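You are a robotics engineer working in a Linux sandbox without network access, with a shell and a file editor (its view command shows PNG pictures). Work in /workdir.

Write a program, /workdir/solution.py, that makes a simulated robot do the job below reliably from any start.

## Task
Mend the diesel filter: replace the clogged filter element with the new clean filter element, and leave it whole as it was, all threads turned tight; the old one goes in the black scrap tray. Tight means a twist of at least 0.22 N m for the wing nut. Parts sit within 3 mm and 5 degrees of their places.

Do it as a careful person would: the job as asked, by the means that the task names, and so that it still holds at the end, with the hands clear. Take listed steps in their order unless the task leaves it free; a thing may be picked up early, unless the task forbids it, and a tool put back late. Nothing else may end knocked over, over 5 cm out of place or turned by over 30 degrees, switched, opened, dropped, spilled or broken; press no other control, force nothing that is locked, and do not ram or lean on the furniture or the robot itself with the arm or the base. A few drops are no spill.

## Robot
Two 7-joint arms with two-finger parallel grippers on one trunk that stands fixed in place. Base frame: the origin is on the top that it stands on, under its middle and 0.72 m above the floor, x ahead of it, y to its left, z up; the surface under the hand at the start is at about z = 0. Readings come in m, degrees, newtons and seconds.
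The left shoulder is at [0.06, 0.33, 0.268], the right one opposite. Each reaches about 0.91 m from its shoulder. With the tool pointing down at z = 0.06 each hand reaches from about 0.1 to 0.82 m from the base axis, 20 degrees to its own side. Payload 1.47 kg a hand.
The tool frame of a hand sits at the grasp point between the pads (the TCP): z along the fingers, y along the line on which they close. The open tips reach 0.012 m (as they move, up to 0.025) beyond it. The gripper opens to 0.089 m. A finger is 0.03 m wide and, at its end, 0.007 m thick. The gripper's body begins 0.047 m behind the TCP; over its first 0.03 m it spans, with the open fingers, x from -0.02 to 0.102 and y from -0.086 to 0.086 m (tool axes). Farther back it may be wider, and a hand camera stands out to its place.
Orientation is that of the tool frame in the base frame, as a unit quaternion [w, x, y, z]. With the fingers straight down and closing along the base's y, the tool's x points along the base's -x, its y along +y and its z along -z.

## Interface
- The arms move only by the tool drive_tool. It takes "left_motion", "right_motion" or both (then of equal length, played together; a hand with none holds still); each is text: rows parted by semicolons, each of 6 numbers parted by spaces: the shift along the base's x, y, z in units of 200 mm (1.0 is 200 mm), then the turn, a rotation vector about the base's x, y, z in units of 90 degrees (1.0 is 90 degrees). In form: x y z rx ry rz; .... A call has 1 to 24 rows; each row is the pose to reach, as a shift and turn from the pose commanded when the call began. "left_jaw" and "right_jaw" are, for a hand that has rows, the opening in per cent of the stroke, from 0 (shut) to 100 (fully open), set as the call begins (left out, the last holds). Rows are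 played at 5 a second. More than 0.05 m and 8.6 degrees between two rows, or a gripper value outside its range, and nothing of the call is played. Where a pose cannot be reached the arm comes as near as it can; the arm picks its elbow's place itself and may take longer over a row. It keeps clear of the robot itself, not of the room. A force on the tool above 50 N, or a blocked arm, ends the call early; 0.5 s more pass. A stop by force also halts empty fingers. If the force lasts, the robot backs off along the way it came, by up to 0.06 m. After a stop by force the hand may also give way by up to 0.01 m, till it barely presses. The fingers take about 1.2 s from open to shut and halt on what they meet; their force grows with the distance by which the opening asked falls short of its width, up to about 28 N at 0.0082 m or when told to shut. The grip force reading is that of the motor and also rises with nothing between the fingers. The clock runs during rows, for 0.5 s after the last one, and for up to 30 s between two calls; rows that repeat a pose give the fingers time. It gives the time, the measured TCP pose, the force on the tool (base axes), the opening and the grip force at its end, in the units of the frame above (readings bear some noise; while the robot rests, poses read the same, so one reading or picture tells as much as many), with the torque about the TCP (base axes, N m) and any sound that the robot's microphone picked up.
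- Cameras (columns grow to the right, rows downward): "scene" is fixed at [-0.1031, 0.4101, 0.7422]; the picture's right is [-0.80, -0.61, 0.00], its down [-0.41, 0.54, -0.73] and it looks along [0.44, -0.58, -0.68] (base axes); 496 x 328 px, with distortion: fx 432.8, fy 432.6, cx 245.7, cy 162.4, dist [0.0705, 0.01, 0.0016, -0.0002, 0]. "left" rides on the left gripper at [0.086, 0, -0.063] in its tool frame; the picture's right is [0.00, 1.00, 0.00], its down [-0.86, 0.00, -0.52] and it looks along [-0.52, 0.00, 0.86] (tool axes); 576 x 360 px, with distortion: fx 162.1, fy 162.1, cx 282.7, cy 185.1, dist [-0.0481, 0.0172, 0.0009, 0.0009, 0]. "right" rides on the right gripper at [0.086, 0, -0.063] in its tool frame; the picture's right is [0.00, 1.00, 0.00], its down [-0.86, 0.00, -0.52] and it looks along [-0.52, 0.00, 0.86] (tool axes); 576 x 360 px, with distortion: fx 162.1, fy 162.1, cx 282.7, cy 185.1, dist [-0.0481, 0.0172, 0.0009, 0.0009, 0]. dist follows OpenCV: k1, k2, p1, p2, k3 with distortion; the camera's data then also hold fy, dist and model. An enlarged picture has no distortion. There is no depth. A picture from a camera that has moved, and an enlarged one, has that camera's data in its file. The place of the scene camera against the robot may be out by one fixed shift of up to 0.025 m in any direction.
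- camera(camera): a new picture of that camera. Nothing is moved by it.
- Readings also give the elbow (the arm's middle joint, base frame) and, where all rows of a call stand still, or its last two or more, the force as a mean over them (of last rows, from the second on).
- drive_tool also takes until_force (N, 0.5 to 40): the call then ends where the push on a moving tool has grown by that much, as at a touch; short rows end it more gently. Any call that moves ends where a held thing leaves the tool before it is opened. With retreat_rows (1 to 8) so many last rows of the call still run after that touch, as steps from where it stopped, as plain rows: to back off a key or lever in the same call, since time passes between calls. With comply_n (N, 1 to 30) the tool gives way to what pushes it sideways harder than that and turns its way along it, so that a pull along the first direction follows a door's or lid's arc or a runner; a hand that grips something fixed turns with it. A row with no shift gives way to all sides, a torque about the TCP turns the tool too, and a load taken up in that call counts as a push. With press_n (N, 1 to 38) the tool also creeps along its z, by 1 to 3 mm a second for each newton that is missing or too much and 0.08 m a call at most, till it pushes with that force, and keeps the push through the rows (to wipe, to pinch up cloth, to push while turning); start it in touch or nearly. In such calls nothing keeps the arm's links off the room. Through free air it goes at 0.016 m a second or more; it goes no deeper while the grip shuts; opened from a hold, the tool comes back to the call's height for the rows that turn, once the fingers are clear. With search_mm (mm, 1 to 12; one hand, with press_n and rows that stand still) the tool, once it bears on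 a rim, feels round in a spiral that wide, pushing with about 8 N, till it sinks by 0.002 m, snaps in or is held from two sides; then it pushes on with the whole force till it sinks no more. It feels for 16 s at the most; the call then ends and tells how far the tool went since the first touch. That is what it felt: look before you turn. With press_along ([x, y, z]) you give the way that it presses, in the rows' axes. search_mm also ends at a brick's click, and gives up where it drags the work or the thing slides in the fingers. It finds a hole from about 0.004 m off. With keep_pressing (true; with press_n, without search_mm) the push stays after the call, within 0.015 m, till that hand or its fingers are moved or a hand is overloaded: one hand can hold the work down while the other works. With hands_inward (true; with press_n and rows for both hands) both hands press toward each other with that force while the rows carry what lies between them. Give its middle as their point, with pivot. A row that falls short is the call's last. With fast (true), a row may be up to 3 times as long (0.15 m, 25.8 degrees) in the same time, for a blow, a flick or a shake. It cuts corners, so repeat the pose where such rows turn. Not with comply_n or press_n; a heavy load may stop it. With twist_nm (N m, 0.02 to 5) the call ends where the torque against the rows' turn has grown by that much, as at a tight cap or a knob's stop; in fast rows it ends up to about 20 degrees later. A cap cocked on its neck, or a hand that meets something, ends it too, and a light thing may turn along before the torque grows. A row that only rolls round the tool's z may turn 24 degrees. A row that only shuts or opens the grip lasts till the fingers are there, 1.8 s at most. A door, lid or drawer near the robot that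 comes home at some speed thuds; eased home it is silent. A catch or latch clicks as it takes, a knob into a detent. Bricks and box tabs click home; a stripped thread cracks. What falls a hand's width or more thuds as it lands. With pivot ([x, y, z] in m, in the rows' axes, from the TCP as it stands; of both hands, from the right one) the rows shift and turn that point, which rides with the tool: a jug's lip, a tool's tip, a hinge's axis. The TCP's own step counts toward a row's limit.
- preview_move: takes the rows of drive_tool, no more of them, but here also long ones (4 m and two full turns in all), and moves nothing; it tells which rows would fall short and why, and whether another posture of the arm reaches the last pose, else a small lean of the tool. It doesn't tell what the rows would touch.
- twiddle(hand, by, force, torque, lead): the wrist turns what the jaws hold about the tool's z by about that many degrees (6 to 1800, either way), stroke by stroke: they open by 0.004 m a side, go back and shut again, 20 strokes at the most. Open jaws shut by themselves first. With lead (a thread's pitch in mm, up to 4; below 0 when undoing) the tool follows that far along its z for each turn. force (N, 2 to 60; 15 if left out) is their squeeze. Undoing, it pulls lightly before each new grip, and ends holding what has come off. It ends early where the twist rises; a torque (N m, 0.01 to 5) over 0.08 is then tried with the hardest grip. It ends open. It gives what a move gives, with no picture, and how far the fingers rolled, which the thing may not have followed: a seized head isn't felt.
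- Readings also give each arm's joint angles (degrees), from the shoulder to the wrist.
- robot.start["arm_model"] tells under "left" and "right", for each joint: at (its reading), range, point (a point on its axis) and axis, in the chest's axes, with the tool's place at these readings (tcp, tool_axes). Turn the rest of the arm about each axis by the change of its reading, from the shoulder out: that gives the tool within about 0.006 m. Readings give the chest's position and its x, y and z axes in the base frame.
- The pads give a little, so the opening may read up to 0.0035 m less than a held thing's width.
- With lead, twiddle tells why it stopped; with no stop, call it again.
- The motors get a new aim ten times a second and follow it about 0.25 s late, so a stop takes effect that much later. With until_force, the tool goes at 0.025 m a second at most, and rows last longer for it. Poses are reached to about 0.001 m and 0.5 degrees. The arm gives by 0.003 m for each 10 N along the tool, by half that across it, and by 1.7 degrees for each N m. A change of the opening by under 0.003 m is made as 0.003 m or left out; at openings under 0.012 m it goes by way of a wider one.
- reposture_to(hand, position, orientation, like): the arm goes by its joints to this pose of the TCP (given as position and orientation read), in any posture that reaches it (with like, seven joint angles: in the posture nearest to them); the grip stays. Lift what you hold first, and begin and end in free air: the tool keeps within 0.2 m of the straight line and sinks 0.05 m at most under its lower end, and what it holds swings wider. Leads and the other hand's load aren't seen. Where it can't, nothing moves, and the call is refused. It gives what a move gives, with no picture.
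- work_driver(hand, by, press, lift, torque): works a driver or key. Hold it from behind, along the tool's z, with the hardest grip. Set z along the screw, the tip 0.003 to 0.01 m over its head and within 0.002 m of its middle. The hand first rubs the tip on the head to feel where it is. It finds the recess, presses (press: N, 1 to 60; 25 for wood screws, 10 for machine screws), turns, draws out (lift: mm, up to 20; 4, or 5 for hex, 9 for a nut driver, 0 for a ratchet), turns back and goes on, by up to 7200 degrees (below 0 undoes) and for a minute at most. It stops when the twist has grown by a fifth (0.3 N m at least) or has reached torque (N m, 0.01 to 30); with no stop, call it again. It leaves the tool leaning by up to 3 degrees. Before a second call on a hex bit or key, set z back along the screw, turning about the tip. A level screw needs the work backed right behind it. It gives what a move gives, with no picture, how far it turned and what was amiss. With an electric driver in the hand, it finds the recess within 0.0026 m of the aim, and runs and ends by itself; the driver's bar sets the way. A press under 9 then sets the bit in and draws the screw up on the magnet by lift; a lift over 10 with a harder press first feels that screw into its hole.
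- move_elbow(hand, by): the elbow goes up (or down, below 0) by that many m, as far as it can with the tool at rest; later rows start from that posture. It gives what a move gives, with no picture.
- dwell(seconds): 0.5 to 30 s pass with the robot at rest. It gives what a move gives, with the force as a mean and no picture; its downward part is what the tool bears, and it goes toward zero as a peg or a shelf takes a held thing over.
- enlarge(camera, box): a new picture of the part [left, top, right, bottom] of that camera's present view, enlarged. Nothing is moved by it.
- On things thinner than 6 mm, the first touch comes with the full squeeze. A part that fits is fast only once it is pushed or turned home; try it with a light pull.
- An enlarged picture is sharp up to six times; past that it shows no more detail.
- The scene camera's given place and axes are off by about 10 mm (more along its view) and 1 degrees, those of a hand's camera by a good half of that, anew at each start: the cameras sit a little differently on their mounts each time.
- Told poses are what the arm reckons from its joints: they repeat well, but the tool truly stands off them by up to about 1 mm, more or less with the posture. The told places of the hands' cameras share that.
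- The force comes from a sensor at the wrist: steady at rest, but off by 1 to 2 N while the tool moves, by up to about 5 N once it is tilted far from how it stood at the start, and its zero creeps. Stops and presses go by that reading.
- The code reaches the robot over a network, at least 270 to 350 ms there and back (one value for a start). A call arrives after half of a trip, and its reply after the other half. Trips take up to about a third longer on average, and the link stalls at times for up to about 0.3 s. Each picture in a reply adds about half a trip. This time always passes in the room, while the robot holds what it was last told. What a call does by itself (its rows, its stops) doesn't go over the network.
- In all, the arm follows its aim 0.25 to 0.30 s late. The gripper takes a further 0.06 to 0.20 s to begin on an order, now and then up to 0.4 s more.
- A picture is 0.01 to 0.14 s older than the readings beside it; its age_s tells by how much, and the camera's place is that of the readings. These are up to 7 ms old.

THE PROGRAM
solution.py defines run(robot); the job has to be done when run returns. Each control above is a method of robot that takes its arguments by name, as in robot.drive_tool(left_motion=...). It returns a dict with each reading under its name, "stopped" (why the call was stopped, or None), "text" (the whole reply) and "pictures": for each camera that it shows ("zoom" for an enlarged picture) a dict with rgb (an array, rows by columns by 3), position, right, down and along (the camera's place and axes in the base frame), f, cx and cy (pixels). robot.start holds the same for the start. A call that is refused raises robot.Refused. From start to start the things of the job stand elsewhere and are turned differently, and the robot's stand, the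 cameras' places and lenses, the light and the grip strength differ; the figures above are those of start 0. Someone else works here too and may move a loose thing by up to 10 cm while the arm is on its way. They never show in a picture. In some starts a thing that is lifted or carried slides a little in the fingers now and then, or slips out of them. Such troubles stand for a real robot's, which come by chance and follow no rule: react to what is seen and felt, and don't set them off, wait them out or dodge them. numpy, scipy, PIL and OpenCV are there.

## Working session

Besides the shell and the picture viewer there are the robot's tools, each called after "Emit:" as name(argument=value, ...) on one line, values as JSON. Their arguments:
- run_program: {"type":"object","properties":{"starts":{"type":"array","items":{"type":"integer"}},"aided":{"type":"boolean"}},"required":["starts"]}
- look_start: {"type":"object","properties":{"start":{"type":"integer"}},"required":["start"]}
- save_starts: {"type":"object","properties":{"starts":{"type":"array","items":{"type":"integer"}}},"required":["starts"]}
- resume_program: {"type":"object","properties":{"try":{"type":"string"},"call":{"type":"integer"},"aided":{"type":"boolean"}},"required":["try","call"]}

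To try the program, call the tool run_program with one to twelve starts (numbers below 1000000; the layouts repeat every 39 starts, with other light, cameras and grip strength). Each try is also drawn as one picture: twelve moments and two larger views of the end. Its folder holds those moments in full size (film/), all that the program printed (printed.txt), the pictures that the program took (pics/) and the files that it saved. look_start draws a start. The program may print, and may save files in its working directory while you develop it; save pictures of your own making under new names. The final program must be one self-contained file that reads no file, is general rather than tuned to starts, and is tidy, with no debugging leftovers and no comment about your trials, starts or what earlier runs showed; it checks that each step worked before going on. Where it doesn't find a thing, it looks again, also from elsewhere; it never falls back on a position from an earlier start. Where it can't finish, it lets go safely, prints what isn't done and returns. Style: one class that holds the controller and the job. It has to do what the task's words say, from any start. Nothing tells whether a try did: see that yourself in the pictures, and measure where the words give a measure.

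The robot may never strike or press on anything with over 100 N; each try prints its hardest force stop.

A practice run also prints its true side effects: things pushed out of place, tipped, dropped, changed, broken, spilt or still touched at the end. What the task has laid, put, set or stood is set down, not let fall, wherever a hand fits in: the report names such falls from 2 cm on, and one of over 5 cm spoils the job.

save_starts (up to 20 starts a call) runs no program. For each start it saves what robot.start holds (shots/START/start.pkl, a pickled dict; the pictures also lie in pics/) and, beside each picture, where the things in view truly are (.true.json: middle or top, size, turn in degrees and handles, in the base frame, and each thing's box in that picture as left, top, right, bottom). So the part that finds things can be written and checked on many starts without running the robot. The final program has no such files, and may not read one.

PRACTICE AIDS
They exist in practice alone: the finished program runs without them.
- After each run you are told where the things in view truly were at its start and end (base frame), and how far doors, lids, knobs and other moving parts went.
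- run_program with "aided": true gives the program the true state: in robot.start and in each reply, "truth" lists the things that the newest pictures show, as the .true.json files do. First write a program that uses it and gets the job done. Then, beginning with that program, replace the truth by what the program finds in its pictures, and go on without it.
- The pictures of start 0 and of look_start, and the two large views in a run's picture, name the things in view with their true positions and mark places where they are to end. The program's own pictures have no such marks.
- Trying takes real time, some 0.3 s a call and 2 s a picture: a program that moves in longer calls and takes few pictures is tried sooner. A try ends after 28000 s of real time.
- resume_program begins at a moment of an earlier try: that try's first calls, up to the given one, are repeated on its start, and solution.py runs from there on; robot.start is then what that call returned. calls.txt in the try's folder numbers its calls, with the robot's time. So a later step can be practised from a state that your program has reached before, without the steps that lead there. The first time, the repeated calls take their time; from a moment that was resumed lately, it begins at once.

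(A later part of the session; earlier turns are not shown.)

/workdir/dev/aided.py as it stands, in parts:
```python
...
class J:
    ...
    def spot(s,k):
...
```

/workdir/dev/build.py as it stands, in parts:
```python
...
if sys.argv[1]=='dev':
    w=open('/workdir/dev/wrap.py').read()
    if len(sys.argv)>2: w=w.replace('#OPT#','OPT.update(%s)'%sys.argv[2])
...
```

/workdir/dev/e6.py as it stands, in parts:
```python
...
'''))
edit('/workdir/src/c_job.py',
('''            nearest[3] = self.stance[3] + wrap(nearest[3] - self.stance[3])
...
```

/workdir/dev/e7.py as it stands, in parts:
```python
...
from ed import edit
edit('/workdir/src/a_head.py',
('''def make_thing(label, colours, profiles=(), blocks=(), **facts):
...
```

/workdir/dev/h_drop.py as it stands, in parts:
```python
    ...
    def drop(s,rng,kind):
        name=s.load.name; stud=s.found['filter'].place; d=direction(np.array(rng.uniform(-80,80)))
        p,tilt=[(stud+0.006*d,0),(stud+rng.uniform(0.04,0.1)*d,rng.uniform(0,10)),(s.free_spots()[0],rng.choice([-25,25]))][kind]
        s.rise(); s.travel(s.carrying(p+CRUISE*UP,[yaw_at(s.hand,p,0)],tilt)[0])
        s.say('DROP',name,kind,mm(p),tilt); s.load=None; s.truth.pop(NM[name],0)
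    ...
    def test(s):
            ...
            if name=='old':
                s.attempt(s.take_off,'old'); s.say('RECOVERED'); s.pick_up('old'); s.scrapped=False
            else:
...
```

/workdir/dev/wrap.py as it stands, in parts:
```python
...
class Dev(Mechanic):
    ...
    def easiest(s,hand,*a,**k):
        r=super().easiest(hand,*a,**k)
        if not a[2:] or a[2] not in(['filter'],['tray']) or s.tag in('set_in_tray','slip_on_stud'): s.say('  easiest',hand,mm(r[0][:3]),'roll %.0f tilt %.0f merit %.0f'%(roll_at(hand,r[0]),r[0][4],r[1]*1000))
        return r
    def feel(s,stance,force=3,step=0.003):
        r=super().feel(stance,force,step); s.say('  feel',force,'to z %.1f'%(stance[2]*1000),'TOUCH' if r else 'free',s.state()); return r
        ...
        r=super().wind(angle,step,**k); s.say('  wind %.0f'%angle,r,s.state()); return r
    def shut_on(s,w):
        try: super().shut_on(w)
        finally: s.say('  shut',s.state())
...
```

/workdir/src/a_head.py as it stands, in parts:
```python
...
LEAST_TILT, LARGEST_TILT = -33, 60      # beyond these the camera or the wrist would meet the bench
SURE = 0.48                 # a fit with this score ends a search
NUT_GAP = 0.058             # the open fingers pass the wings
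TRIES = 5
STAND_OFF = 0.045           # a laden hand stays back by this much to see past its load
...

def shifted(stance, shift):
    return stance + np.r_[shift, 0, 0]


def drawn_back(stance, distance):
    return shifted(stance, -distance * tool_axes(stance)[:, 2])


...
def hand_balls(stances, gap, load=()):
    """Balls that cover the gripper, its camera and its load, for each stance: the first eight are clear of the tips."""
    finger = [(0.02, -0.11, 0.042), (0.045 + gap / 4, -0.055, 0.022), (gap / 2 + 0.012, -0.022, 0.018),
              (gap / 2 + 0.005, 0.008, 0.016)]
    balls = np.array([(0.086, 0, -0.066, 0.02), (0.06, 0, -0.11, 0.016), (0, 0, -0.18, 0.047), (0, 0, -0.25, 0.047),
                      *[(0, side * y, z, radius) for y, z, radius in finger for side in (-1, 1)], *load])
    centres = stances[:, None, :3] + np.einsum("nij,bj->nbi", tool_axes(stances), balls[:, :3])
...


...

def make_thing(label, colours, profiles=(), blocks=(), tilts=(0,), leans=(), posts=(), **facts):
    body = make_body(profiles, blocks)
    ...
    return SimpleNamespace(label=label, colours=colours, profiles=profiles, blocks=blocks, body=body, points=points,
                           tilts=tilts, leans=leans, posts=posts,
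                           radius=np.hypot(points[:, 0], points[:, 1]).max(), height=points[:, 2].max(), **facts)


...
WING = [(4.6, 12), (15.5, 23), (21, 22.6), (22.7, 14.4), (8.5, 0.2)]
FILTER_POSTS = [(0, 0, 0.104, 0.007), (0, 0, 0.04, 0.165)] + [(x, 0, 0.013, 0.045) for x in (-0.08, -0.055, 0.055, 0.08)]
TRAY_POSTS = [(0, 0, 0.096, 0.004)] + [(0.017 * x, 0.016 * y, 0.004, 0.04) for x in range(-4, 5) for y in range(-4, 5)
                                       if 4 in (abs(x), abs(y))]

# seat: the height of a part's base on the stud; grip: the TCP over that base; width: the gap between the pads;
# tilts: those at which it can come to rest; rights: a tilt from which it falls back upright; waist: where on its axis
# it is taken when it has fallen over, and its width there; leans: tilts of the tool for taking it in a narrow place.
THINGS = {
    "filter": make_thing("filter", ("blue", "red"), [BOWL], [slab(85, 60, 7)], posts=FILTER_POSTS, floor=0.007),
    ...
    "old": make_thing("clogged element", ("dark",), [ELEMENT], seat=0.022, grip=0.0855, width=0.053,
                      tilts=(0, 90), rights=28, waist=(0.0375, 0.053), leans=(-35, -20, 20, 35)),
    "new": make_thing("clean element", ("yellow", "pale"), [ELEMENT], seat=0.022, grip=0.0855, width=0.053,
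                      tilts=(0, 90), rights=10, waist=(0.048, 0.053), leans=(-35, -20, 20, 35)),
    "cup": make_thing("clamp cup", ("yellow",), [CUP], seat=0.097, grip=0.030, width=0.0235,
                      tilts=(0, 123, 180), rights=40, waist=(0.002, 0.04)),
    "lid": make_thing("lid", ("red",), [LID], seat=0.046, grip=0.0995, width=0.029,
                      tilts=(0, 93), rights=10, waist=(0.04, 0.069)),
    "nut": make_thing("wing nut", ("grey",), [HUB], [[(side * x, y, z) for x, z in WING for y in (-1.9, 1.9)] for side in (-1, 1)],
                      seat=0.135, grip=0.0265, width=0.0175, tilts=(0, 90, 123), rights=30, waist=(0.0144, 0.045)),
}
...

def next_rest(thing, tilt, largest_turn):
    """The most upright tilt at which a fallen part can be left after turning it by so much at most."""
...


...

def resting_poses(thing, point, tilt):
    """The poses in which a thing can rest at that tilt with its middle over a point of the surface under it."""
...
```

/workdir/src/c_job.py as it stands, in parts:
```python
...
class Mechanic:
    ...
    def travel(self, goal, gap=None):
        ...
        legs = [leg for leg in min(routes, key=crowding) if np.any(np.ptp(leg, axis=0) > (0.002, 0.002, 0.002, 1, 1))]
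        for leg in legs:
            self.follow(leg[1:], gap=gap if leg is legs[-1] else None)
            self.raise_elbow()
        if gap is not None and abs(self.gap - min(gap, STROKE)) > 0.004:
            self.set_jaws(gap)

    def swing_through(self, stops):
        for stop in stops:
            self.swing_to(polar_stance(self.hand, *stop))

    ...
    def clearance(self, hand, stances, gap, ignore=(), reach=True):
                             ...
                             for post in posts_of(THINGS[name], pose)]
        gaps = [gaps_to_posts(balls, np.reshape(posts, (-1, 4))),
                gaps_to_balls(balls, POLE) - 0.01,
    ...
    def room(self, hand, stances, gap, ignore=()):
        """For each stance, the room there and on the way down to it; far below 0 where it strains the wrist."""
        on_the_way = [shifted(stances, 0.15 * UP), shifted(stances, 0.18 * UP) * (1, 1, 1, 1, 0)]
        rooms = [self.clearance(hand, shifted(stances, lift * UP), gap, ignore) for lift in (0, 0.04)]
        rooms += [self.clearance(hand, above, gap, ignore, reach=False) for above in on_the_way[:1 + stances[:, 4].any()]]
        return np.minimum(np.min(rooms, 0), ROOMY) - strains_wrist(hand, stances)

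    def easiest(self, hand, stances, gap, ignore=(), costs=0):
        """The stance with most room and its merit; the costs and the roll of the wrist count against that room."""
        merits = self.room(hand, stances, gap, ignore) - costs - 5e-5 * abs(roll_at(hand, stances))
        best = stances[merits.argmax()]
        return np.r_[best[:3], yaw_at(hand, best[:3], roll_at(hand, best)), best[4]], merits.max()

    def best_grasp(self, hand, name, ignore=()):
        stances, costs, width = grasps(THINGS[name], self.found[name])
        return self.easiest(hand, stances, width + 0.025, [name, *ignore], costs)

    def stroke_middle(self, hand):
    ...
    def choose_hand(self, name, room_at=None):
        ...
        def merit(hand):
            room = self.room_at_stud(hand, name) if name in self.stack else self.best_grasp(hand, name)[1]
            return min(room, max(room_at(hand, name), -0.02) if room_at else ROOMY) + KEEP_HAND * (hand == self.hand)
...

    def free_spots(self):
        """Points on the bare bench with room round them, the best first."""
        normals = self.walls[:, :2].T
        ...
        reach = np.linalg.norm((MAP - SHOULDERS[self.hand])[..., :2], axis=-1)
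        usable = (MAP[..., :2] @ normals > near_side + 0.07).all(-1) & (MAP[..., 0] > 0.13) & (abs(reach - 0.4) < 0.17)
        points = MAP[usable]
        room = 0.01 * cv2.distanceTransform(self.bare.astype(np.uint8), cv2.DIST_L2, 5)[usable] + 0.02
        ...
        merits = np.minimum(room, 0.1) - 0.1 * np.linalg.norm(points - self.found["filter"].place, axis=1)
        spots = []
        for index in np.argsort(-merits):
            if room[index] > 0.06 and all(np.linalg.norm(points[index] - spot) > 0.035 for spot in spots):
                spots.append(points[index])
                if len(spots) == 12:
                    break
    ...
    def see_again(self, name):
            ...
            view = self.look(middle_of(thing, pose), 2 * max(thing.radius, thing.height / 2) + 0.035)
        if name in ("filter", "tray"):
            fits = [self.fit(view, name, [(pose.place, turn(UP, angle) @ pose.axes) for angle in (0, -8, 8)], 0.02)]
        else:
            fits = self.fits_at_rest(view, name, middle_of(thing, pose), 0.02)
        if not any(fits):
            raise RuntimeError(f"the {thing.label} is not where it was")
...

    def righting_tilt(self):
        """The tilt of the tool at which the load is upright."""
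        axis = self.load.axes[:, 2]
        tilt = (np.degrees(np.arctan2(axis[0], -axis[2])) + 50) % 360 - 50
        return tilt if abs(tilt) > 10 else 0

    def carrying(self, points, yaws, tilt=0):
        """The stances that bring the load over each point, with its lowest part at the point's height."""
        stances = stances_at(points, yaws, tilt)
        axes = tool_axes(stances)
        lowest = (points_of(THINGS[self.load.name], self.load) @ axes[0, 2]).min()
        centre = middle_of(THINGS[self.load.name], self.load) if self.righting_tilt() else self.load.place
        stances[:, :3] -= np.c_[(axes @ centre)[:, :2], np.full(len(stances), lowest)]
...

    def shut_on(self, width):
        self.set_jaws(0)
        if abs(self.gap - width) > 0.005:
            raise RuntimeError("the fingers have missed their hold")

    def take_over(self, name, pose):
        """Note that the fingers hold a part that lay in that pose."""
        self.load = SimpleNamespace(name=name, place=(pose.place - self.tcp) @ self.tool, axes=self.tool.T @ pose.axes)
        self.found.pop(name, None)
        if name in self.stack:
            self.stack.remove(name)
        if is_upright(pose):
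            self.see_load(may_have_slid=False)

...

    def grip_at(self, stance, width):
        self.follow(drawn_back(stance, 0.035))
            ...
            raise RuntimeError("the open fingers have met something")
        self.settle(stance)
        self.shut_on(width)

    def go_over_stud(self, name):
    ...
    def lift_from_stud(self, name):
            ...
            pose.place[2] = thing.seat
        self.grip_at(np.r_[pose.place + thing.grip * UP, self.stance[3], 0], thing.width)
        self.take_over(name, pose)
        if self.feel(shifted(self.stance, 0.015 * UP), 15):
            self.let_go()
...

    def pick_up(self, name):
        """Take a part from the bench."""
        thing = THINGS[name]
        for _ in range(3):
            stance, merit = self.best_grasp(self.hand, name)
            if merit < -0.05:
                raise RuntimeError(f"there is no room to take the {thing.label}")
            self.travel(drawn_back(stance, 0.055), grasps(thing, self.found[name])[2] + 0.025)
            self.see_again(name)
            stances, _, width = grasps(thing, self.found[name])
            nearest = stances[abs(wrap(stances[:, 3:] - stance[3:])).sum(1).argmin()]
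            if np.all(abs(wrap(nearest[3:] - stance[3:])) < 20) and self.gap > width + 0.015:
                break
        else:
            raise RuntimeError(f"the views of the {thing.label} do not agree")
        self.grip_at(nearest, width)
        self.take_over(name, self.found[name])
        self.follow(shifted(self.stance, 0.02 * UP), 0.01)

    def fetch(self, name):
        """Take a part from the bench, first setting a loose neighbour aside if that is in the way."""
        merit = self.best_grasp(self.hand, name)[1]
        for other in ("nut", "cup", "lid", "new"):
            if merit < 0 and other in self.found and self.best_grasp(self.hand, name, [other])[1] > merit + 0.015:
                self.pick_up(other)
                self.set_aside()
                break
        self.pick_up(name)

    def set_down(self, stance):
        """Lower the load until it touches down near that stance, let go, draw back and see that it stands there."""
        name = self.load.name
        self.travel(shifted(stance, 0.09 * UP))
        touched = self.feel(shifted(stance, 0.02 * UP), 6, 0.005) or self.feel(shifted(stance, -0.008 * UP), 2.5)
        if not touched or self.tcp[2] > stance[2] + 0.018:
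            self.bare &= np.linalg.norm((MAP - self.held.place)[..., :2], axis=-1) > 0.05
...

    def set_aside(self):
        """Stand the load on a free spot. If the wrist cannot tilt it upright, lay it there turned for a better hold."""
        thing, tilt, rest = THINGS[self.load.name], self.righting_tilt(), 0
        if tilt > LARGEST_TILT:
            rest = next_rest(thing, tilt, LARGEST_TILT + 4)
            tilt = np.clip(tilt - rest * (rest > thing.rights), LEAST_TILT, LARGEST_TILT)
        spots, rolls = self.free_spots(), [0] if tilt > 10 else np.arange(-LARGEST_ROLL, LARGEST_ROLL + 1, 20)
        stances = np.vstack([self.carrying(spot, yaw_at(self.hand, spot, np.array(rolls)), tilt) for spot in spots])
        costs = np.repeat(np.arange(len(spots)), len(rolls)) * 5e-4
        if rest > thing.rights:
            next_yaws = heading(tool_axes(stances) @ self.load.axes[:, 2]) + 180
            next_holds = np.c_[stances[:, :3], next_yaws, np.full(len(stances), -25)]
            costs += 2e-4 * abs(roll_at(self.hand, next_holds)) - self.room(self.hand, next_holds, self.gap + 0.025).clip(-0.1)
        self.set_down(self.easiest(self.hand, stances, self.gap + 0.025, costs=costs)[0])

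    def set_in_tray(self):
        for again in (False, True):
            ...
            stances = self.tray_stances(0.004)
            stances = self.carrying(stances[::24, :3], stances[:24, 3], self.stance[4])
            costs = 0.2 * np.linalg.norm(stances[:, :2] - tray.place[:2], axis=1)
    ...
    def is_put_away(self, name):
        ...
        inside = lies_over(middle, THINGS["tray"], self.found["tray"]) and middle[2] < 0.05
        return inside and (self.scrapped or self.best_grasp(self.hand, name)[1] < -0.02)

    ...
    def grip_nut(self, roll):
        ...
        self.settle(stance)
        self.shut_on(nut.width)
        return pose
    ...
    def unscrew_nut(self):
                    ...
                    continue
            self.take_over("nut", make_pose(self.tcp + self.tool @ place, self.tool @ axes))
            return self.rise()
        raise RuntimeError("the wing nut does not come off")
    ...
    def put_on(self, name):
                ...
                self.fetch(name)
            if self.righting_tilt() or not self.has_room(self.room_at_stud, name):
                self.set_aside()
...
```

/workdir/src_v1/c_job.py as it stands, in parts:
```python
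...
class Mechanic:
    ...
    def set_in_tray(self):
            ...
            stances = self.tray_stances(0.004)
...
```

View /workdir/dev/m.png

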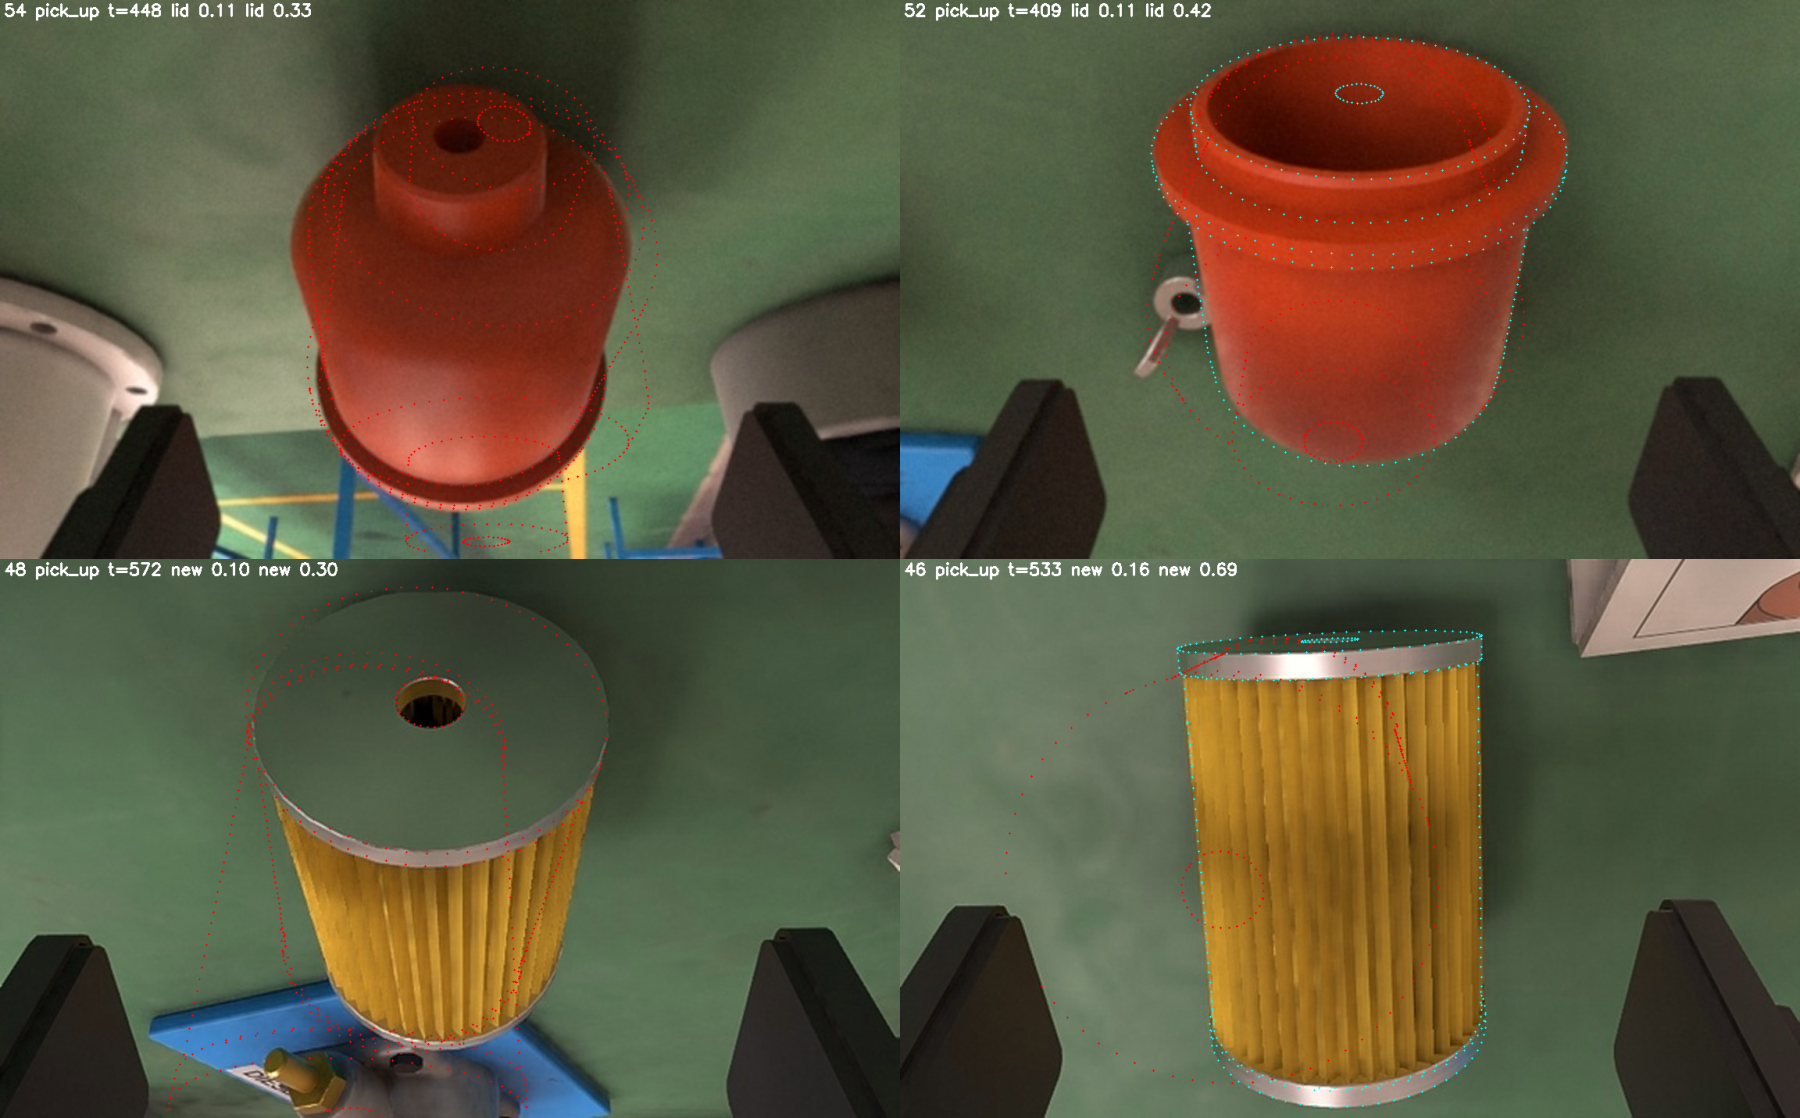

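```bash
cd /workdir && cp -r src src_v3 && cat > dev/e30.py <<'EOF'
import sys; sys.path.insert(0,'/workdir/dev')
from ed import edit
import re
A='/workdir/src/a_head.py'; C='/workdir/src/c_job.py'
edit(A,
('''def shifted(stance, shift):
    return stance + np.r_[shift, 0, 0]


def drawn_back(stance, distance):
    return shifted(stance, -distance * tool_axes(stance)[:, 2])
''','''def shifted(stances, shift):
    return stances + shift @ np.eye(3, 5)


def drawn_back(stances, distance):
    return shifted(stances, -distance * tool_axes(stances)[..., 2])
'''),
('''    finger = [(0.02, -0.11, 0.042), (0.045 + gap / 4, -0.055, 0.022), (gap / 2 + 0.012, -0.022, 0.018),
              (gap / 2 + 0.005, 0.008, 0.016)]
''','''    finger = [(0, 0.02, -0.11, 0.042), (0, 0.045 + gap / 4, -0.055, 0.022), (0, gap / 2 + 0.012, -0.018, 0.018),
              (-0.007, gap / 2 + 0.003, 0.014, 0.01), (0.007, gap / 2 + 0.003, 0.014, 0.01)]
'''),
('''*[(0, side * y, z, radius) for y, z, radius in finger''','''*[(x, side * y, z, radius) for x, y, z, radius in finger'''),
('''FILTER_POSTS = [(0, 0, 0.104, 0.007), (0, 0, 0.04, 0.165)] + [(x, 0, 0.013, 0.045) for x in (-0.08, -0.055, 0.055, 0.08)]
TRAY_POSTS = [(0, 0, 0.096, 0.004)] + [(0.017 * x, 0.016 * y, 0.004, 0.04) for x in range(-4, 5) for y in range(-4, 5)
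                                       if 4 in (abs(x), abs(y))]
''','''FILTER_POSTS = [(0, 0, 0.104, 0), (0, 0, 0.04, 0.054), (0, 0, 0.006, STUD_TOP),
                *[(x, 0, 0.013, 0.045) for x in (-0.08, -0.055, 0.055, 0.08)],
                *[(0.023 * x, 0.022 * y, 0.018, 0.007) for x in range(-3, 4) for y in range(-2, 3)]]
TRAY_POSTS = [(0, 0, 0.096, 0), *[(0.0114 * x, 0.0106 * y, 0.004, 0.04) for x in range(-6, 7) for y in range(-6, 7)
                                  if 6 in (abs(x), abs(y))]]
'''),
('''# it is taken when it has fallen over, and its width there; leans: tilts of the tool for taking it in a narrow place.
''','''# it is taken when it has fallen over, and its width there; tops: the ends that may come up, as yaws of the tool from
# that axis; leans: tilts of the tool for taking it where it stands in a narrow place.
'''),
('''tilts=(0, 90), rights=28, waist=(0.0375, 0.053), leans=(-35, -20, 20, 35)),''','''tilts=(0, 90), rights=90, waist=(0.0375, 0.053), tops=(180, 0), leans=LEANS[1:]),'''),
('''tilts=(0, 90), rights=10, waist=(0.048, 0.053), leans=(-35, -20, 20, 35)),''','''tilts=(0, 90), rights=10, waist=(0.0375, 0.053), tops=(180, 0), leans=LEANS[1:]),'''),
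('''rights=40, waist=(0.002, 0.04)),''','''rights=40, waist=(0.002, 0.04), tops=(180,), leans=LEANS),'''),
('''rights=10, waist=(0.04, 0.069)),''','''rights=10, waist=(0.04, 0.069), tops=(180,), leans=()),'''),
('''rights=30, waist=(0.0144, 0.045)),''','''rights=30, waist=(0.0144, 0.045), tops=(180,), leans=LEANS),'''),
('''tilts=(0,), leans=(), posts=(), **facts):''','''tilts=(0,), posts=(), **facts):'''),
('''tilts=tilts, leans=leans, posts=posts,''','''tilts=tilts, posts=posts,'''),
('''SURE = 0.48 ''','''LEANS = (0, -20, 20, -33, 33)           # tilts of the tool for getting a part out of a narrow place
SURE = 0.48 '''),
('TRIES = 5','TRIES = 8'),
)
s=open(A).read()
a=s.index('def next_rest('); b=s.index('def resting_poses(')
s=s[:a]+'''def waist_stances(thing, pose, yaws, tilt, over_ground):
    """Stances that have a part's waist deep between the pads, with the finger tips at least so far over the ground."""
    height, width = thing.waist
    waist = pose.place + height * pose.axes[:, 2]
    depth = min((waist[2] - points_of(thing, pose)[:, 2].min() - over_ground) / direction(abs(tilt)).sum(), PAD)
    tips = FINGER_TIPS + 0.0004 - 2.5 * (width - 0.018) ** 2
    stances = stances_at(waist, yaws, tilt)
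    return shifted(stances, tool_axes(stances) @ (np.sign(tilt) * (PAD - depth), 0, depth - tips))


def make_hold(stances, width, release=0, purpose="fitting"):
    """A way to take a part: the stances for it, the width between the pads, the tool's tilt for setting the part
    down, and what the hold is good for: fitting the part, righting it or merely moving it."""
    return SimpleNamespace(stances=stances, width=width, release=release, purpose=purpose)


def holds(thing, pose):
    """The ways to take a part in that pose, the most useful first."""
    axis, tilt, width = pose.axes[:, 2], tilt_of(pose), thing.waist[1]
    all_round, both_ways = np.arange(0, 360, 10), np.array([0, 180])
    if is_upright(pose):
        yaws = heading(pose.axes[:, 0]) + (both_ways if thing.blocks else all_round)
        first = make_hold(stances_at(pose.place + thing.grip * axis, yaws), thing.width)
    else:
        yaws, rest = (all_round, thing.tilts[1]) if tilt > 165 else (heading(axis) + thing.tops, thing.rights)
        turning = np.clip(tilt - rest, 0, LARGEST_TILT - LEAST_TILT)
        lean = min(LARGEST_TILT - turning, 0)
        first = make_hold(waist_stances(thing, pose, yaws, lean, 0.0005), width, lean + turning, "righting")
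    yaws = all_round if is_upright(pose) or thing.height < width else heading(axis) + both_ways
    return [first] + [make_hold(waist_stances(thing, pose, yaws, lean, 0.008), width, lean, "moving")
                      for lean in (thing.leans if is_upright(pose) else LEANS)]


'''+s[b:]
open(A,'w').write(s)

edit(C,
('''        for leg in legs:
            self.follow(leg[1:], gap=gap if leg is legs[-1] else None)
            self.raise_elbow()
''','''        for leg in legs:
            options = dict(gap=gap) if leg is legs[-1] else {}
            if options and self.clearance(self.hand, leg[-4:], gap or self.gap, reach=False).min() < -0.005:
                options["until_force"] = 10
            if self.follow(leg[1:], **options):
                self.snags[self.hand].append(self.stance)
                raise RuntimeError("the hand has met something on its way")
            self.raise_elbow()
'''),
('''        gaps = [gaps_to_posts(''','''        if "filter" in self.found and "filter" not in ignore:
            posts += [(*self.found["filter"].place[:2], part.radius, part.seat + part.height + 0.008)
                      for part in map(THINGS.get, self.stack)]
        gaps = [gaps_to_posts('''),
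('''        on_the_way = [shifted(stances, 0.15 * UP), shifted(stances, 0.18 * UP) * (1, 1, 1, 1, 0)]
        rooms = [self.clearance(hand, shifted(stances, lift * UP), gap, ignore) for lift in (0, 0.04)]
        rooms += [self.clearance(hand, above, gap, ignore, reach=False) for above in on_the_way[:1 + stances[:, 4].any()]]
''','''        on_the_way = [shifted(stances, 0.15 * UP)]
        if stances[:, 4].any():
            on_the_way += [drawn_back(stances, 0.055), shifted(stances, 0.18 * UP) * (1, 1, 1, 1, 0)]
        rooms = [self.clearance(hand, shifted(stances, lift * UP), gap, ignore) for lift in (0, 0.04)]
        rooms += [self.clearance(hand, above, gap, ignore, reach=False) for above in on_the_way]
'''),
('''    def best_grasp(self, hand, name, ignore=()):
        stances, costs, width = grasps(THINGS[name], self.found[name])
        return self.easiest(hand, stances, width + 0.025, [name, *ignore], costs)
''','''    def best_hold(self, hand, name, ignore=()):
        """The best way to take a part, with its stance and merit. One that merely moves the part is the last choice."""
        choices = holds(THINGS[name], self.found[name])
        for index, hold in enumerate(choices):
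            hold.stance, merit = self.easiest(hand, hold.stances, hold.width + 0.025, [name, *ignore])
            hold.index, hold.merit = index, min(merit, merit / 5) - 0.01 - 3e-5 * abs(hold.release) if index else merit
            if hold.merit > 0:
                return hold
        return max(choices, key=lambda hold: hold.merit)
'''),
('''else self.best_grasp(hand, name)[1]''','''else self.best_hold(hand, name).merit'''),
('''    def free_spots(self):
        """Points on the bare bench with room round them, the best first."""''','''    def free_spots(self, tilt):
        """Points on the bare bench with room round them, the best first. A hand that tilts outward needs far ones."""'''),
('''(MAP[..., 0] > 0.13) & (abs(reach - 0.4) < 0.17)
''','''(MAP[..., 0] > 0.13) & (reach > 0.23) & (reach < 0.57 + 0.001 * max(tilt, 0))
'''),
('''        spots = []
''','''        merits -= 2 * np.maximum(0.23 + 0.004 * tilt - reach[usable], 0)
        spots = []
'''),
('''                if len(spots) == 12:''','''                if len(spots) == (30 if tilt else 12):'''),
('''        if name in ("filter", "tray"):
            fits = [self.fit(view, name, [(pose.place, turn(UP, angle) @ pose.axes) for angle in (0, -8, 8)], 0.02)]
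        else:
            fits = self.fits_at_rest(view, name, middle_of(thing, pose), 0.02)
''','''        fits = [] if name in ("filter", "tray") else self.fits_at_rest(view, name, middle_of(thing, pose), 0.02)
        if not fits or not is_upright(pose):
            fits.append(self.fit(view, name, [(pose.place, turn(UP, angle) @ pose.axes) for angle in (0, -8, 8)], 0.02))
'''),
('''    def righting_tilt(self):
        """The tilt of the tool at which the load is upright."""
        axis = self.load.axes[:, 2]
        tilt = (np.degrees(np.arctan2(axis[0], -axis[2])) + 50) % 360 - 50
        return tilt if abs(tilt) > 10 else 0

    def carrying(self, points, yaws, tilt=0):
        """The stances that bring the load over each point, with its lowest part at the point's height."""
        stances = stances_at(points, yaws, tilt)
''','''    def carrying(self, points, yaws):
        """The stances that bring the load over each point, with its lowest part at the point's height."""
        stances = stances_at(points, yaws, self.load.release)
'''),
('''middle_of(THINGS[self.load.name], self.load) if self.righting_tilt() else self.load.place''','''self.load.place if self.load.purpose == "fitting" else middle_of(THINGS[self.load.name], self.load)'''),
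('''    def shut_on(self, width):
        self.set_jaws(0)
        if abs(self.gap - width) > 0.005:
''','''    def shut_on(self, hold):
        self.set_jaws(0)
        if not (0.003 if hold.purpose == "moving" else hold.width - 0.005) < self.gap < hold.width + 0.005:
'''),
('''    def take_over(self, name, pose):
        """Note that the fingers hold a part that lay in that pose."""
        self.load = SimpleNamespace(name=name, place=(pose.place - self.tcp) @ self.tool, axes=self.tool.T @ pose.axes)
''','''    def take_over(self, name, pose, hold):
        """Note that the fingers hold a part that lay in that pose."""
        self.load = SimpleNamespace(name=name, place=(pose.place - self.tcp) @ self.tool, axes=self.tool.T @ pose.axes,
                                    release=hold.release, purpose=hold.purpose)
'''),
('''        if is_upright(pose):
            self.see_load(may''','''        if hold.purpose == "fitting":
            self.see_load(may'''),
('''    def grip_at(self, stance, width):''','''    def grip_at(self, stance, hold):'''),
('''        self.settle(stance)
        self.shut_on(width)
''','''        self.settle(stance)
        self.shut_on(hold)
'''),
('''        self.grip_at(np.r_[pose.place + thing.grip * UP, self.stance[3], 0], thing.width)
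        self.take_over(name, pose)
''','''        self.grip_at(np.r_[pose.place + thing.grip * UP, self.stance[3], 0], make_hold([], thing.width))
        self.take_over(name, pose, make_hold([], thing.width))
'''),
)
s=open(C).read()
a=s.index('    def pick_up('); b=s.index('    def set_down(')
s=s[:a]+'''    def pick_up(self, name):
        """Take a part from the bench."""
        thing = THINGS[name]
        for _ in range(3):
            planned, tilt = self.best_hold(self.hand, name), tilt_of(self.found[name])
            if planned.merit < -0.04:
                raise RuntimeError(f"there is no room to take the {thing.label}")
            self.travel(drawn_back(planned.stance, 0.055), planned.width + 0.025)
            self.see_again(name)
            if is_upright(self.found[name]) == (tilt < 15):
                hold = holds(thing, self.found[name])[planned.index]
                turns = abs(wrap(hold.stances[:, 3:] - planned.stance[3:])).max(1)
                if turns.min() < 20:
                    break
        else:
            raise RuntimeError(f"the views of the {thing.label} do not agree")
        try:
            self.grip_at(hold.stances[turns.argmin()], hold)
        except RuntimeError:
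            self.snags[self.hand].append(planned.stance)
            raise
        self.take_over(name, self.found[name], hold)
        self.follow(shifted(self.stance, 0.02 * UP), 0.01)

    def fetch(self, name):
        """Take a part from the bench, first setting a loose neighbour aside if that is in the way."""
        merit = self.best_hold(self.hand, name).merit
        for other in ("nut", "cup", "lid", "new"):
            if merit < -0.012 and other in self.found and self.best_hold(self.hand, name, [other]).merit > merit + 0.01:
                self.pick_up(other)
                self.set_aside()
                break
        self.pick_up(name)

'''+s[b:]
a=s.index('    def set_aside('); b=s.index('    def set_in_tray(')
s=s[:a]+'''    def set_aside(self):
        """Set the load on a free spot. If it will not stand upright there, lay it turned for a hold that rights it."""
        spots = self.free_spots(self.load.release)
        rolls = np.zeros(1) if self.load.release > 10 else np.arange(-LARGEST_ROLL, LARGEST_ROLL + 1, 20)
        stances = np.vstack([self.carrying(spot, yaw_at(self.hand, spot, rolls)) for spot in spots])
        costs = np.repeat(np.linspace(0, 0.006, len(spots)), len(rolls))
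        axis = tool_axes(stances) @ self.load.axes[:, 2]
        if axis[0, 2] < 0.5:
            righting = np.c_[stances[:, :3], heading(axis) + 180, np.full(len(stances), -25)]
            costs += 2e-4 * abs(roll_at(self.hand, righting)) - self.room(self.hand, righting, self.gap + 0.025).clip(-0.1, 0.01)
        self.set_down(self.easiest(self.hand, stances, self.gap + 0.025, costs=costs)[0])

'''+s[b:]
open(C,'w').write(s)
edit(C,
('''self.carrying(stances[::24, :3], stances[:24, 3], self.stance[4])''','''self.carrying(stances[::24, :3], stances[:24, 3])'''),
('''self.best_grasp(self.hand, name)[1] < -0.02)''','''self.best_hold(self.hand, name).merit < -0.005)'''),
('''        self.shut_on(nut.width)''','''        self.shut_on(make_hold([], nut.width))'''),
('''self.tool @ axes))
''','''self.tool @ axes), make_hold([], THINGS["nut"].width))
'''),
('''if self.righting_tilt() or not self.has_room''','''if self.load.purpose != "fitting" or not self.has_room'''),
)
EOF
python3 dev/e30.py; grep -n "make_hold\|righting_tilt\|best_grasp\|grasps(" src/*.py
```

```text
src/a_head.py:338:def make_hold(stances, width, release=0, purpose="fitting"):
src/a_head.py:350:        first = make_hold(stances_at(pose.place + thing.grip * axis, yaws), thing.width)
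src/a_head.py:355:        first = make_hold(waist_stances(thing, pose, yaws, lean, 0.0005), width, lean + turning, "righting")
src/a_head.py:357:    return [first] + [make_hold(waist_stances(thing, pose, yaws, lean, 0.008), width, lean, "moving")
src/c_job.py:491:        self.grip_at(np.r_[pose.place + thing.grip * UP, self.stance[3], 0], make_hold([], thing.width))
src/c_job.py:492:        self.take_over(name, pose, make_hold([], thing.width))
src/c_job.py:636:        self.shut_on(make_hold([], nut.width))
src/c_job.py:665:            self.take_over("nut", make_pose(self.tcp + self.tool @ place, self.tool @ axes), make_hold([], THINGS["nut"].width))
```

```bash
cd /workdir && cat > dev/e31.py <<'EOF'
import sys; sys.path.insert(0,'/workdir/dev')
from ed import edit
A='/workdir/src/a_head.py'; C='/workdir/src/c_job.py'
edit(A,('yaws, lean, 0.008)','yaws, lean, 0.009)'),
('def make_hold(stances, width, release=0, purpose="fitting"):','def make_hold(stances, width, release, purpose):'),
('yaws), thing.width)','yaws), thing.width, 0, "fitting")'))
edit(C,
('''    def shut_on(self, hold):
        self.set_jaws(0)
        if not (0.003 if hold.purpose == "moving" else hold.width - 0.005) < self.gap < hold.width + 0.005:
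''','''    def shut_on(self, width, slack=0.005):
        self.set_jaws(0)
        if not width - slack < self.gap < width + 0.005:
'''),
('def take_over(self, name, pose, hold):','def take_over(self, name, pose, release=0, purpose="fitting"):'),
('release=hold.release, purpose=hold.purpose)','release=release, purpose=purpose)'),
('''        if hold.purpose == "fitting":
            self.see_load(may''','''        if purpose == "fitting":
            self.see_load(may'''),
('''    def grip_at(self, stance, hold):''','''    def grip_at(self, stance, width, slack=0.005):'''),
('self.shut_on(hold)','self.shut_on(width, slack)'),
('''0], make_hold([], thing.width))
        self.take_over(name, pose, make_hold([], thing.width))''','''0], thing.width)
        self.take_over(name, pose)'''),
('self.shut_on(make_hold([], nut.width))','self.shut_on(nut.width)'),
(', make_hold([], THINGS["nut"].width))',')'),
('self.grip_at(hold.stances[turns.argmin()], hold)','self.grip_at(hold.stances[turns.argmin()], hold.width, hold.width - 0.003 if hold.purpose == "moving" else 0.005)'),
('self.take_over(name, self.found[name], hold)','self.take_over(name, self.found[name], hold.release, hold.purpose)'),
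('''        """The stance with most room and its merit; the costs and the roll of the wrist count against that room."""
        merits = self.room(hand, stances, gap, ignore) - costs - 5e-5 * abs(roll_at(hand, stances))
        best = stances[merits.argmax()]
        return np.r_[best[:3], yaw_at(hand, best[:3], roll_at(hand, best)), best[4]], merits.max()
''','''        """The stance with most room, and that room; the costs and the roll of the wrist count against a stance."""
        rooms = self.room(hand, stances, gap, ignore)
        index = np.argmax(rooms - costs - 5e-5 * abs(roll_at(hand, stances)))
        best = stances[index]
        return np.r_[best[:3], yaw_at(hand, best[:3], roll_at(hand, best)), best[4]], rooms[index]
'''),
('''            hold.stance, merit = self.easiest(hand, hold.stances, hold.width + 0.025, [name, *ignore])
            hold.index, hold.merit = index, min(merit, merit / 5) - 0.01 - 3e-5 * abs(hold.release) if index else merit
''','''            hold.stance, room = self.easiest(hand, hold.stances, hold.width + 0.025, [name, *ignore])
            hold.index, hold.merit = index, min(room, room / 10) - 0.004 if hold.purpose == "moving" else room
'''),
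('''merit < -0.012 and other in self.found and self.best_hold(self.hand, name, [other]).merit > merit + 0.01:''','''merit < -0.004 and other in self.found and self.best_hold(self.hand, name, [other]).merit > merit + 0.004:'''),
('self.best_hold(self.hand, name).merit < -0.005)','self.best_hold(self.hand, name).merit < 0)'),
)
edit('/workdir/dev/wrap.py',('''    def shut_on(s,w):
        try: super().shut_on(w)''','''    def shut_on(s,*w):
        try: super().shut_on(*w)'''),
('''        if not a[2:] or a[2] not in(['filter'],['tray']) or s.tag in('set_in_tray','slip_on_stud'): s.say''','''        if s.tag in('set_in_tray','set_aside'): s.say'''),
('''    def feel(s,stance''','''    def best_hold(s,hand,name,ignore=()):
        h=super().best_hold(hand,name,ignore)
        if s.tag=='pick_up': s.say('  hold',h.purpose,mm(h.stance[:3]),'roll %.0f tilt %.0f release %.0f merit %.1f'%(roll_at(hand,h.stance),h.stance[4],h.release,h.merit*1000))
        return h
    def feel(s,stance'''))
edit('/workdir/dev/h_drop.py',('s.free_spots()[0]','s.free_spots(0)[0]'),
("s.rise(); s.travel(s.carrying(p+CRUISE*UP,[yaw_at(s.hand,p,0)],tilt)[0])","s.rise(); s.load.release=tilt; s.travel(s.carrying(p+CRUISE*UP,[yaw_at(s.hand,p,0)])[0])"),
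("s.say('RECOVERED'); s.pick_up('old'); s.scrapped=False","s.say('RECOVERED'); break"))
EOF
python3 dev/e31.py; python3 dev/build.py dev; cat dev/t10.py dev/t13.py dev/t14.py; for s in 3 0; do echo == $s; grep -v easiest runs/024_start$s/log.txt | awk '/LIES/{f=1} f' | grep -E "LIES|recognise|FAIL| ok " | cut -c1-150 | head -24; done
```

```text
import sys,json,pickle; sys.path.insert(0,'/workdir/dev')
from sol import *
np.set_printoptions(precision=3,suppress=True,linewidth=200)
class R:
    Refused=Exception
def mech(s):
    th={}
    for c in ('scene','left','right'):
        for t in json.load(open(f'/workdir/shots/{s}/pics/000_{c}.true.json'))['things']: th[t['name']]=t
    r=R(); r.start=pickle.load(open(f'/workdir/shots/{s}/start.pkl','rb'))
    m=Mechanic(r)
    for v in m.lenses.values(): m.bare|=bare_bench(v,MAP)
    m.walls=find_walls(m.bare)
    for k,n in (('filter','filter bowl'),('new','clean filter element'),('tray','black scrap tray')):
        if n in th: m.found[k]=make_pose(np.r_[th[n]['centre'][:2],0],turn(UP,th[n]['yaw']))
    return m,th
if __name__=='__main__':
  for s in range(39):
    m,th=mech(s)
    out='%2d new %s'%(s,m.found['new'].place[:2] if 'new' in m.found else None)
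    for h in SIDES:
        out+=' | '+h[0]
        if 'filter' in m.found: out+=' stud %3.0f nut %3.0f'%(1000*m.easiest(h,m.stud_stances('new'),0.073,['filter'])[1],1000*m.stroke_middle(h)[1])
        if 'tray' in m.found: out+=' tray %4.0f'%(1000*m.room_at_tray(h))
        if 'new' in m.found:
            st,w=grasps(THINGS['new'],m.found['new']); b,me=m.easiest(h,st,w+0.025,['new']); b0,me0=m.easiest(h,st[:36],w+0.025,['new'])
            out+=' new0 %4.0f new %4.0f roll %4.0f tilt %3.0f'%(me0*1000,me*1000,roll_at(h,b),b[4])
    print(out)
import sys,pickle; sys.path.insert(0,'/workdir/dev')
from t10 import *
import ov
np.set_printoptions(precision=1,suppress=True,linewidth=200)
m,th=mech(0)
for name in ('nut','cup','lid','new','old'):
    t=THINGS[name]
    for tilt in t.tilts:
        p=make_pose(*resting_poses(t,np.array([0.4,-0.1,0]),tilt)[1 if name=='nut' and tilt==90 else 0]); m.found[name]=p
        st,c,w=grasps(t,p); b,me=m.best_grasp('right',name)
        m.hand='right'; m.load=SimpleNamespace(name=name,place=(p.place-b[:3])@tool_axes(b),axes=tool_axes(b).T@p.axes)
        m.bare|=np.linalg.norm(MAP-(0.4,0,0),axis=-1)<0.3; del m.found[name]
        m.set_down=lambda s: print('   -> set down',s[:3]*1000,'roll %.0f tilt %.0f'%(roll_at('right',s),s[4]),'part tilt %.0f'%tilt_of(make_pose(0,tool_axes(s)@m.load.axes)))
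        print(name,tilt,len(st),'first',st[0]*(1000,1000,1000,1,1),'best',b*(1000,1000,1000,1,1),'roll %.0f merit %.0f'%(roll_at('right',b),me*1000),'R %.0f'%m.righting_tilt())
        m.set_aside(); m.load=None
import sys; sys.path.insert(0,'/workdir/dev')
from ov import *
NM={'nut':'wing nut','lid':'filter lid','cup':'brass clamp cup','new':'clean filter element','old':'clogged filter element'}
ims=[]
for a in sys.argv[1:]:
    d,t0,t1,name,x,y=a.split(':'); db=load('/workdir/runs/'+d); p=np.array([float(x),float(y),0.01])
    for i,e in enumerate(db):
        if float(t0)<e['t']<float(t1) and e.get('dist') is not None:
            v=view_of(e); u,w=project(v,p).round().astype(int)
            im=cv2.copyMakeBorder(e['rgb'][...,::-1],200,200,200,200,0)[w+160:w+240,u+160:u+240]
            m=cv2.copyMakeBorder(colours(v)[THINGS[name].colours[0]]*255,200,200,200,200,0)[w+160:w+240,u+160:u+240]
            if im.shape[:2]!=(80,80): continue
            im=cv2.resize(np.hstack([im,np.dstack([m]*3)]),None,fx=4,fy=4,interpolation=cv2.INTER_NEAREST); cv2.putText(im,'%s %d'%(d[4:],i),(3,15),0,0.5,(0,255,255),1); ims.append(im)
mont(ims,'/workdir/dev/m.png',3,560)
== 3
 333 #182 LIES nut ([0.402, -0.105, 0.012], 0, -131.0, '[206.4 -73.9 12.0]')
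 345 #189  recognise nut
 345 #190     fit[35] nut ok s=0.64 c=0.70 [401.6 -105.3 0.0] y49 t0 err=[-0.4 -0.3 -0.5] tilt=0
 354 #193      fit[36] nut ok s=0.62 c=0.54 [401.9 -104.9 0.0] y49 t0 err=[-0.1 0.1 -0.5] tilt=0
 364 #198      fit[37] nut ok s=0.44 c=0.51 [402.0 -105.2 0.0] y49 t0 err=[0.0 -0.2 -0.5] tilt=1
 377 #206 LIES nut ([0.318, -0.136, 0.012], 0, -107.0, '[122.4 -104.9 12.0]')
 389 #213  recognise nut
 389 #214     fit[40] nut ok s=0.58 c=0.62 [317.8 -136.3 0.0] y72 t0 err=[-0.2 -0.3 -0.5] tilt=0
 398 #217      fit[41] nut ok s=0.64 c=0.54 [318.2 -136.0 0.0] y72 t0 err=[0.2 0.0 -0.5] tilt=0
 407 #221      fit[42] nut ok s=0.52 c=0.50 [318.2 -136.5 -0.0] y73 t0 err=[0.2 -0.5 -0.5] tilt=0
 418 #227 LIES nut ([0.125, -0.001, 0.009], 90, 71.0, '[-70.6 30.1 9.0]')
 431 #233  recognise nut
 431 #234     fit[45] nut ok s=0.36 c=1.02 [242.6 211.0 9.0] y115 t90 err=[128.1 216.8 -0.0] tilt=90
 438 #237  recognise nut
 453 #244  recognise nut
 463 #250  recognise nut
 472 #255  recognise nut
 481 #259      fit[60] new ok s=0.82 c=0.95 [285.8 176.6 0.0] y0 t0 err=[-0.2 -0.4 -0.5] tilt=0
 488 #263      fit[61] new ok s=0.78 c=0.86 [285.5 176.7 -0.0] y0 t0 err=[-0.5 -0.3 -0.5] tilt=0
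 506 #272       fit[62] new ok s=0.82 c=0.91 [360.5 89.9 0.0] y-1 t0 err=[-0.5 -0.1 -0.5] tilt=0
 512 #276    FAIL pick_up the wing nut is not where it was p=[255.5 216.8 78.4] yaw=-155 roll=45 tilt=0 F=[ 0.  -0.3  0.6] Tz=0.00 gap=69.6 j3=15
 531 #285  recognise nut
 536 #288  recognise nut
 542 #291  recognise nut
== 0
 335 #184 LIES nut ([0.266, -0.064, 0.008], 122, 105.0, '[69.3 -67.0 8.0]')
 349 #191  recognise nut
 349 #193     fit[39] nut ok s=0.60 c=0.64 [275.9 -61.5 14.1] y-76 t123 err=[0.5 0.2 -0.2] tilt=122
 358 #196      fit[40] nut ok s=0.55 c=0.71 [274.7 -61.8 14.1] y-76 t123 err=[-0.6 -0.2 -0.2] tilt=122
 365 #198    FAIL pick_up the open fingers have met something p=[263.6 -64.5 26.6] yaw=-165 roll=38 tilt=0 F=[ 0.4 -0.3  0.7] Tz=0.02 gap=70.4 j3=7
 374 #203      fit[41] nut ok s=0.54 c=0.71 [274.9 -61.5 14.1] y-76 t123 err=[-0.4 0.1 -0.2] tilt=122
 381 #205    FAIL pick_up the open fingers have met something p=[263.5 -63.3 26.7] yaw=-166 roll=38 tilt=-0 F=[ 0.3 -0.1  1.5] Tz=0.02 gap=69.9 j3=10
 390 #210      fit[42] nut ok s=0.55 c=0.71 [274.8 -61.6 14.1] y-75 t123 err=[-0.6 -0.1 -0.2] tilt=122
 397 #212    FAIL pick_up the open fingers have met something p=[263.1 -63.9 27.1] yaw=-165 roll=38 tilt=0 F=[0.  0.4 0.9] Tz=0.00 gap=69.9 j3=12
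 407 #218      fit[43] nut ok s=0.59 c=0.61 [274.6 -61.8 14.1] y-75 t123 err=[-0.8 -0.2 -0.2] tilt=122
 437 #230      fit[44] nut ok s=0.69 c=0.61 [396.2 26.8 14.1] y25 t123 err=[0.3 -0.9 -0.2] tilt=122
 445 #234      fit[45] nut ok s=0.52 c=0.75 [396.1 27.2 14.1] y26 t123 err=[0.2 -0.5 -0.2] tilt=122
 471 #246      fit[46] nut ok s=0.67 c=0.58 [400.0 22.2 14.1] y26 t123 err=[0.2 -0.5 -0.2] tilt=122
 479 #250      fit[47] nut ok s=0.53 c=0.75 [400.2 22.9 14.1] y27 t123 err=[0.5 0.3 -0.2] tilt=122
 505 #262      fit[48] nut ok s=0.68 c=0.60 [399.2 20.7 14.1] y24 t123 err=[0.1 -1.1 -0.2] tilt=122
 513 #266      fit[49] nut ok s=0.52 c=0.75 [399.2 21.4 14.1] y24 t123 err=[0.1 -0.4 -0.2] tilt=122
 538 #278      fit[50] nut ok s=0.69 c=0.59 [399.2 22.2 14.1] y25 t123 err=[0.3 -0.5 -0.2] tilt=122
 546 #282      fit[51] nut ok s=0.53 c=0.75 [399.3 22.5 14.1] y25 t123 err=[0.4 -0.3 -0.2] tilt=122
 573 #295      fit[52] nut ok s=0.68 c=0.59 [400.0 21.4 14.1] y25 t123 err=[1.1 -1.4 -0.2] tilt=122
 581 #299      fit[53] nut ok s=0.52 c=0.75 [399.2 22.3 14.1] y26 t123 err=[0.4 -0.4 -0.2] tilt=122
 611 #314      fit[54] nut ok s=0.67 c=0.59 [398.6 21.4 14.1] y26 t123 err=[-0.2 -1.3 -0.2] tilt=122
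 619 #318      fit[55] nut ok s=0.54 c=0.75 [398.6 21.5 14.1] y26 t123 err=[-0.2 -1.1 -0.2] tilt=122
 648 #332      fit[56] nut ok s=0.67 c=0.59 [398.4 20.7 14.1] y26 t123 err=[-0.4 -0.9 -0.2] tilt=122
 648 #332  FAIL put_on the wing nut does not come to its seat p=[383.3 52.5 74.5] yaw=-64 roll=-66 tilt=-33 F=[ 0.4 -0.5 -0.3] Tz=0.01 gap=66.5 j3=24
```

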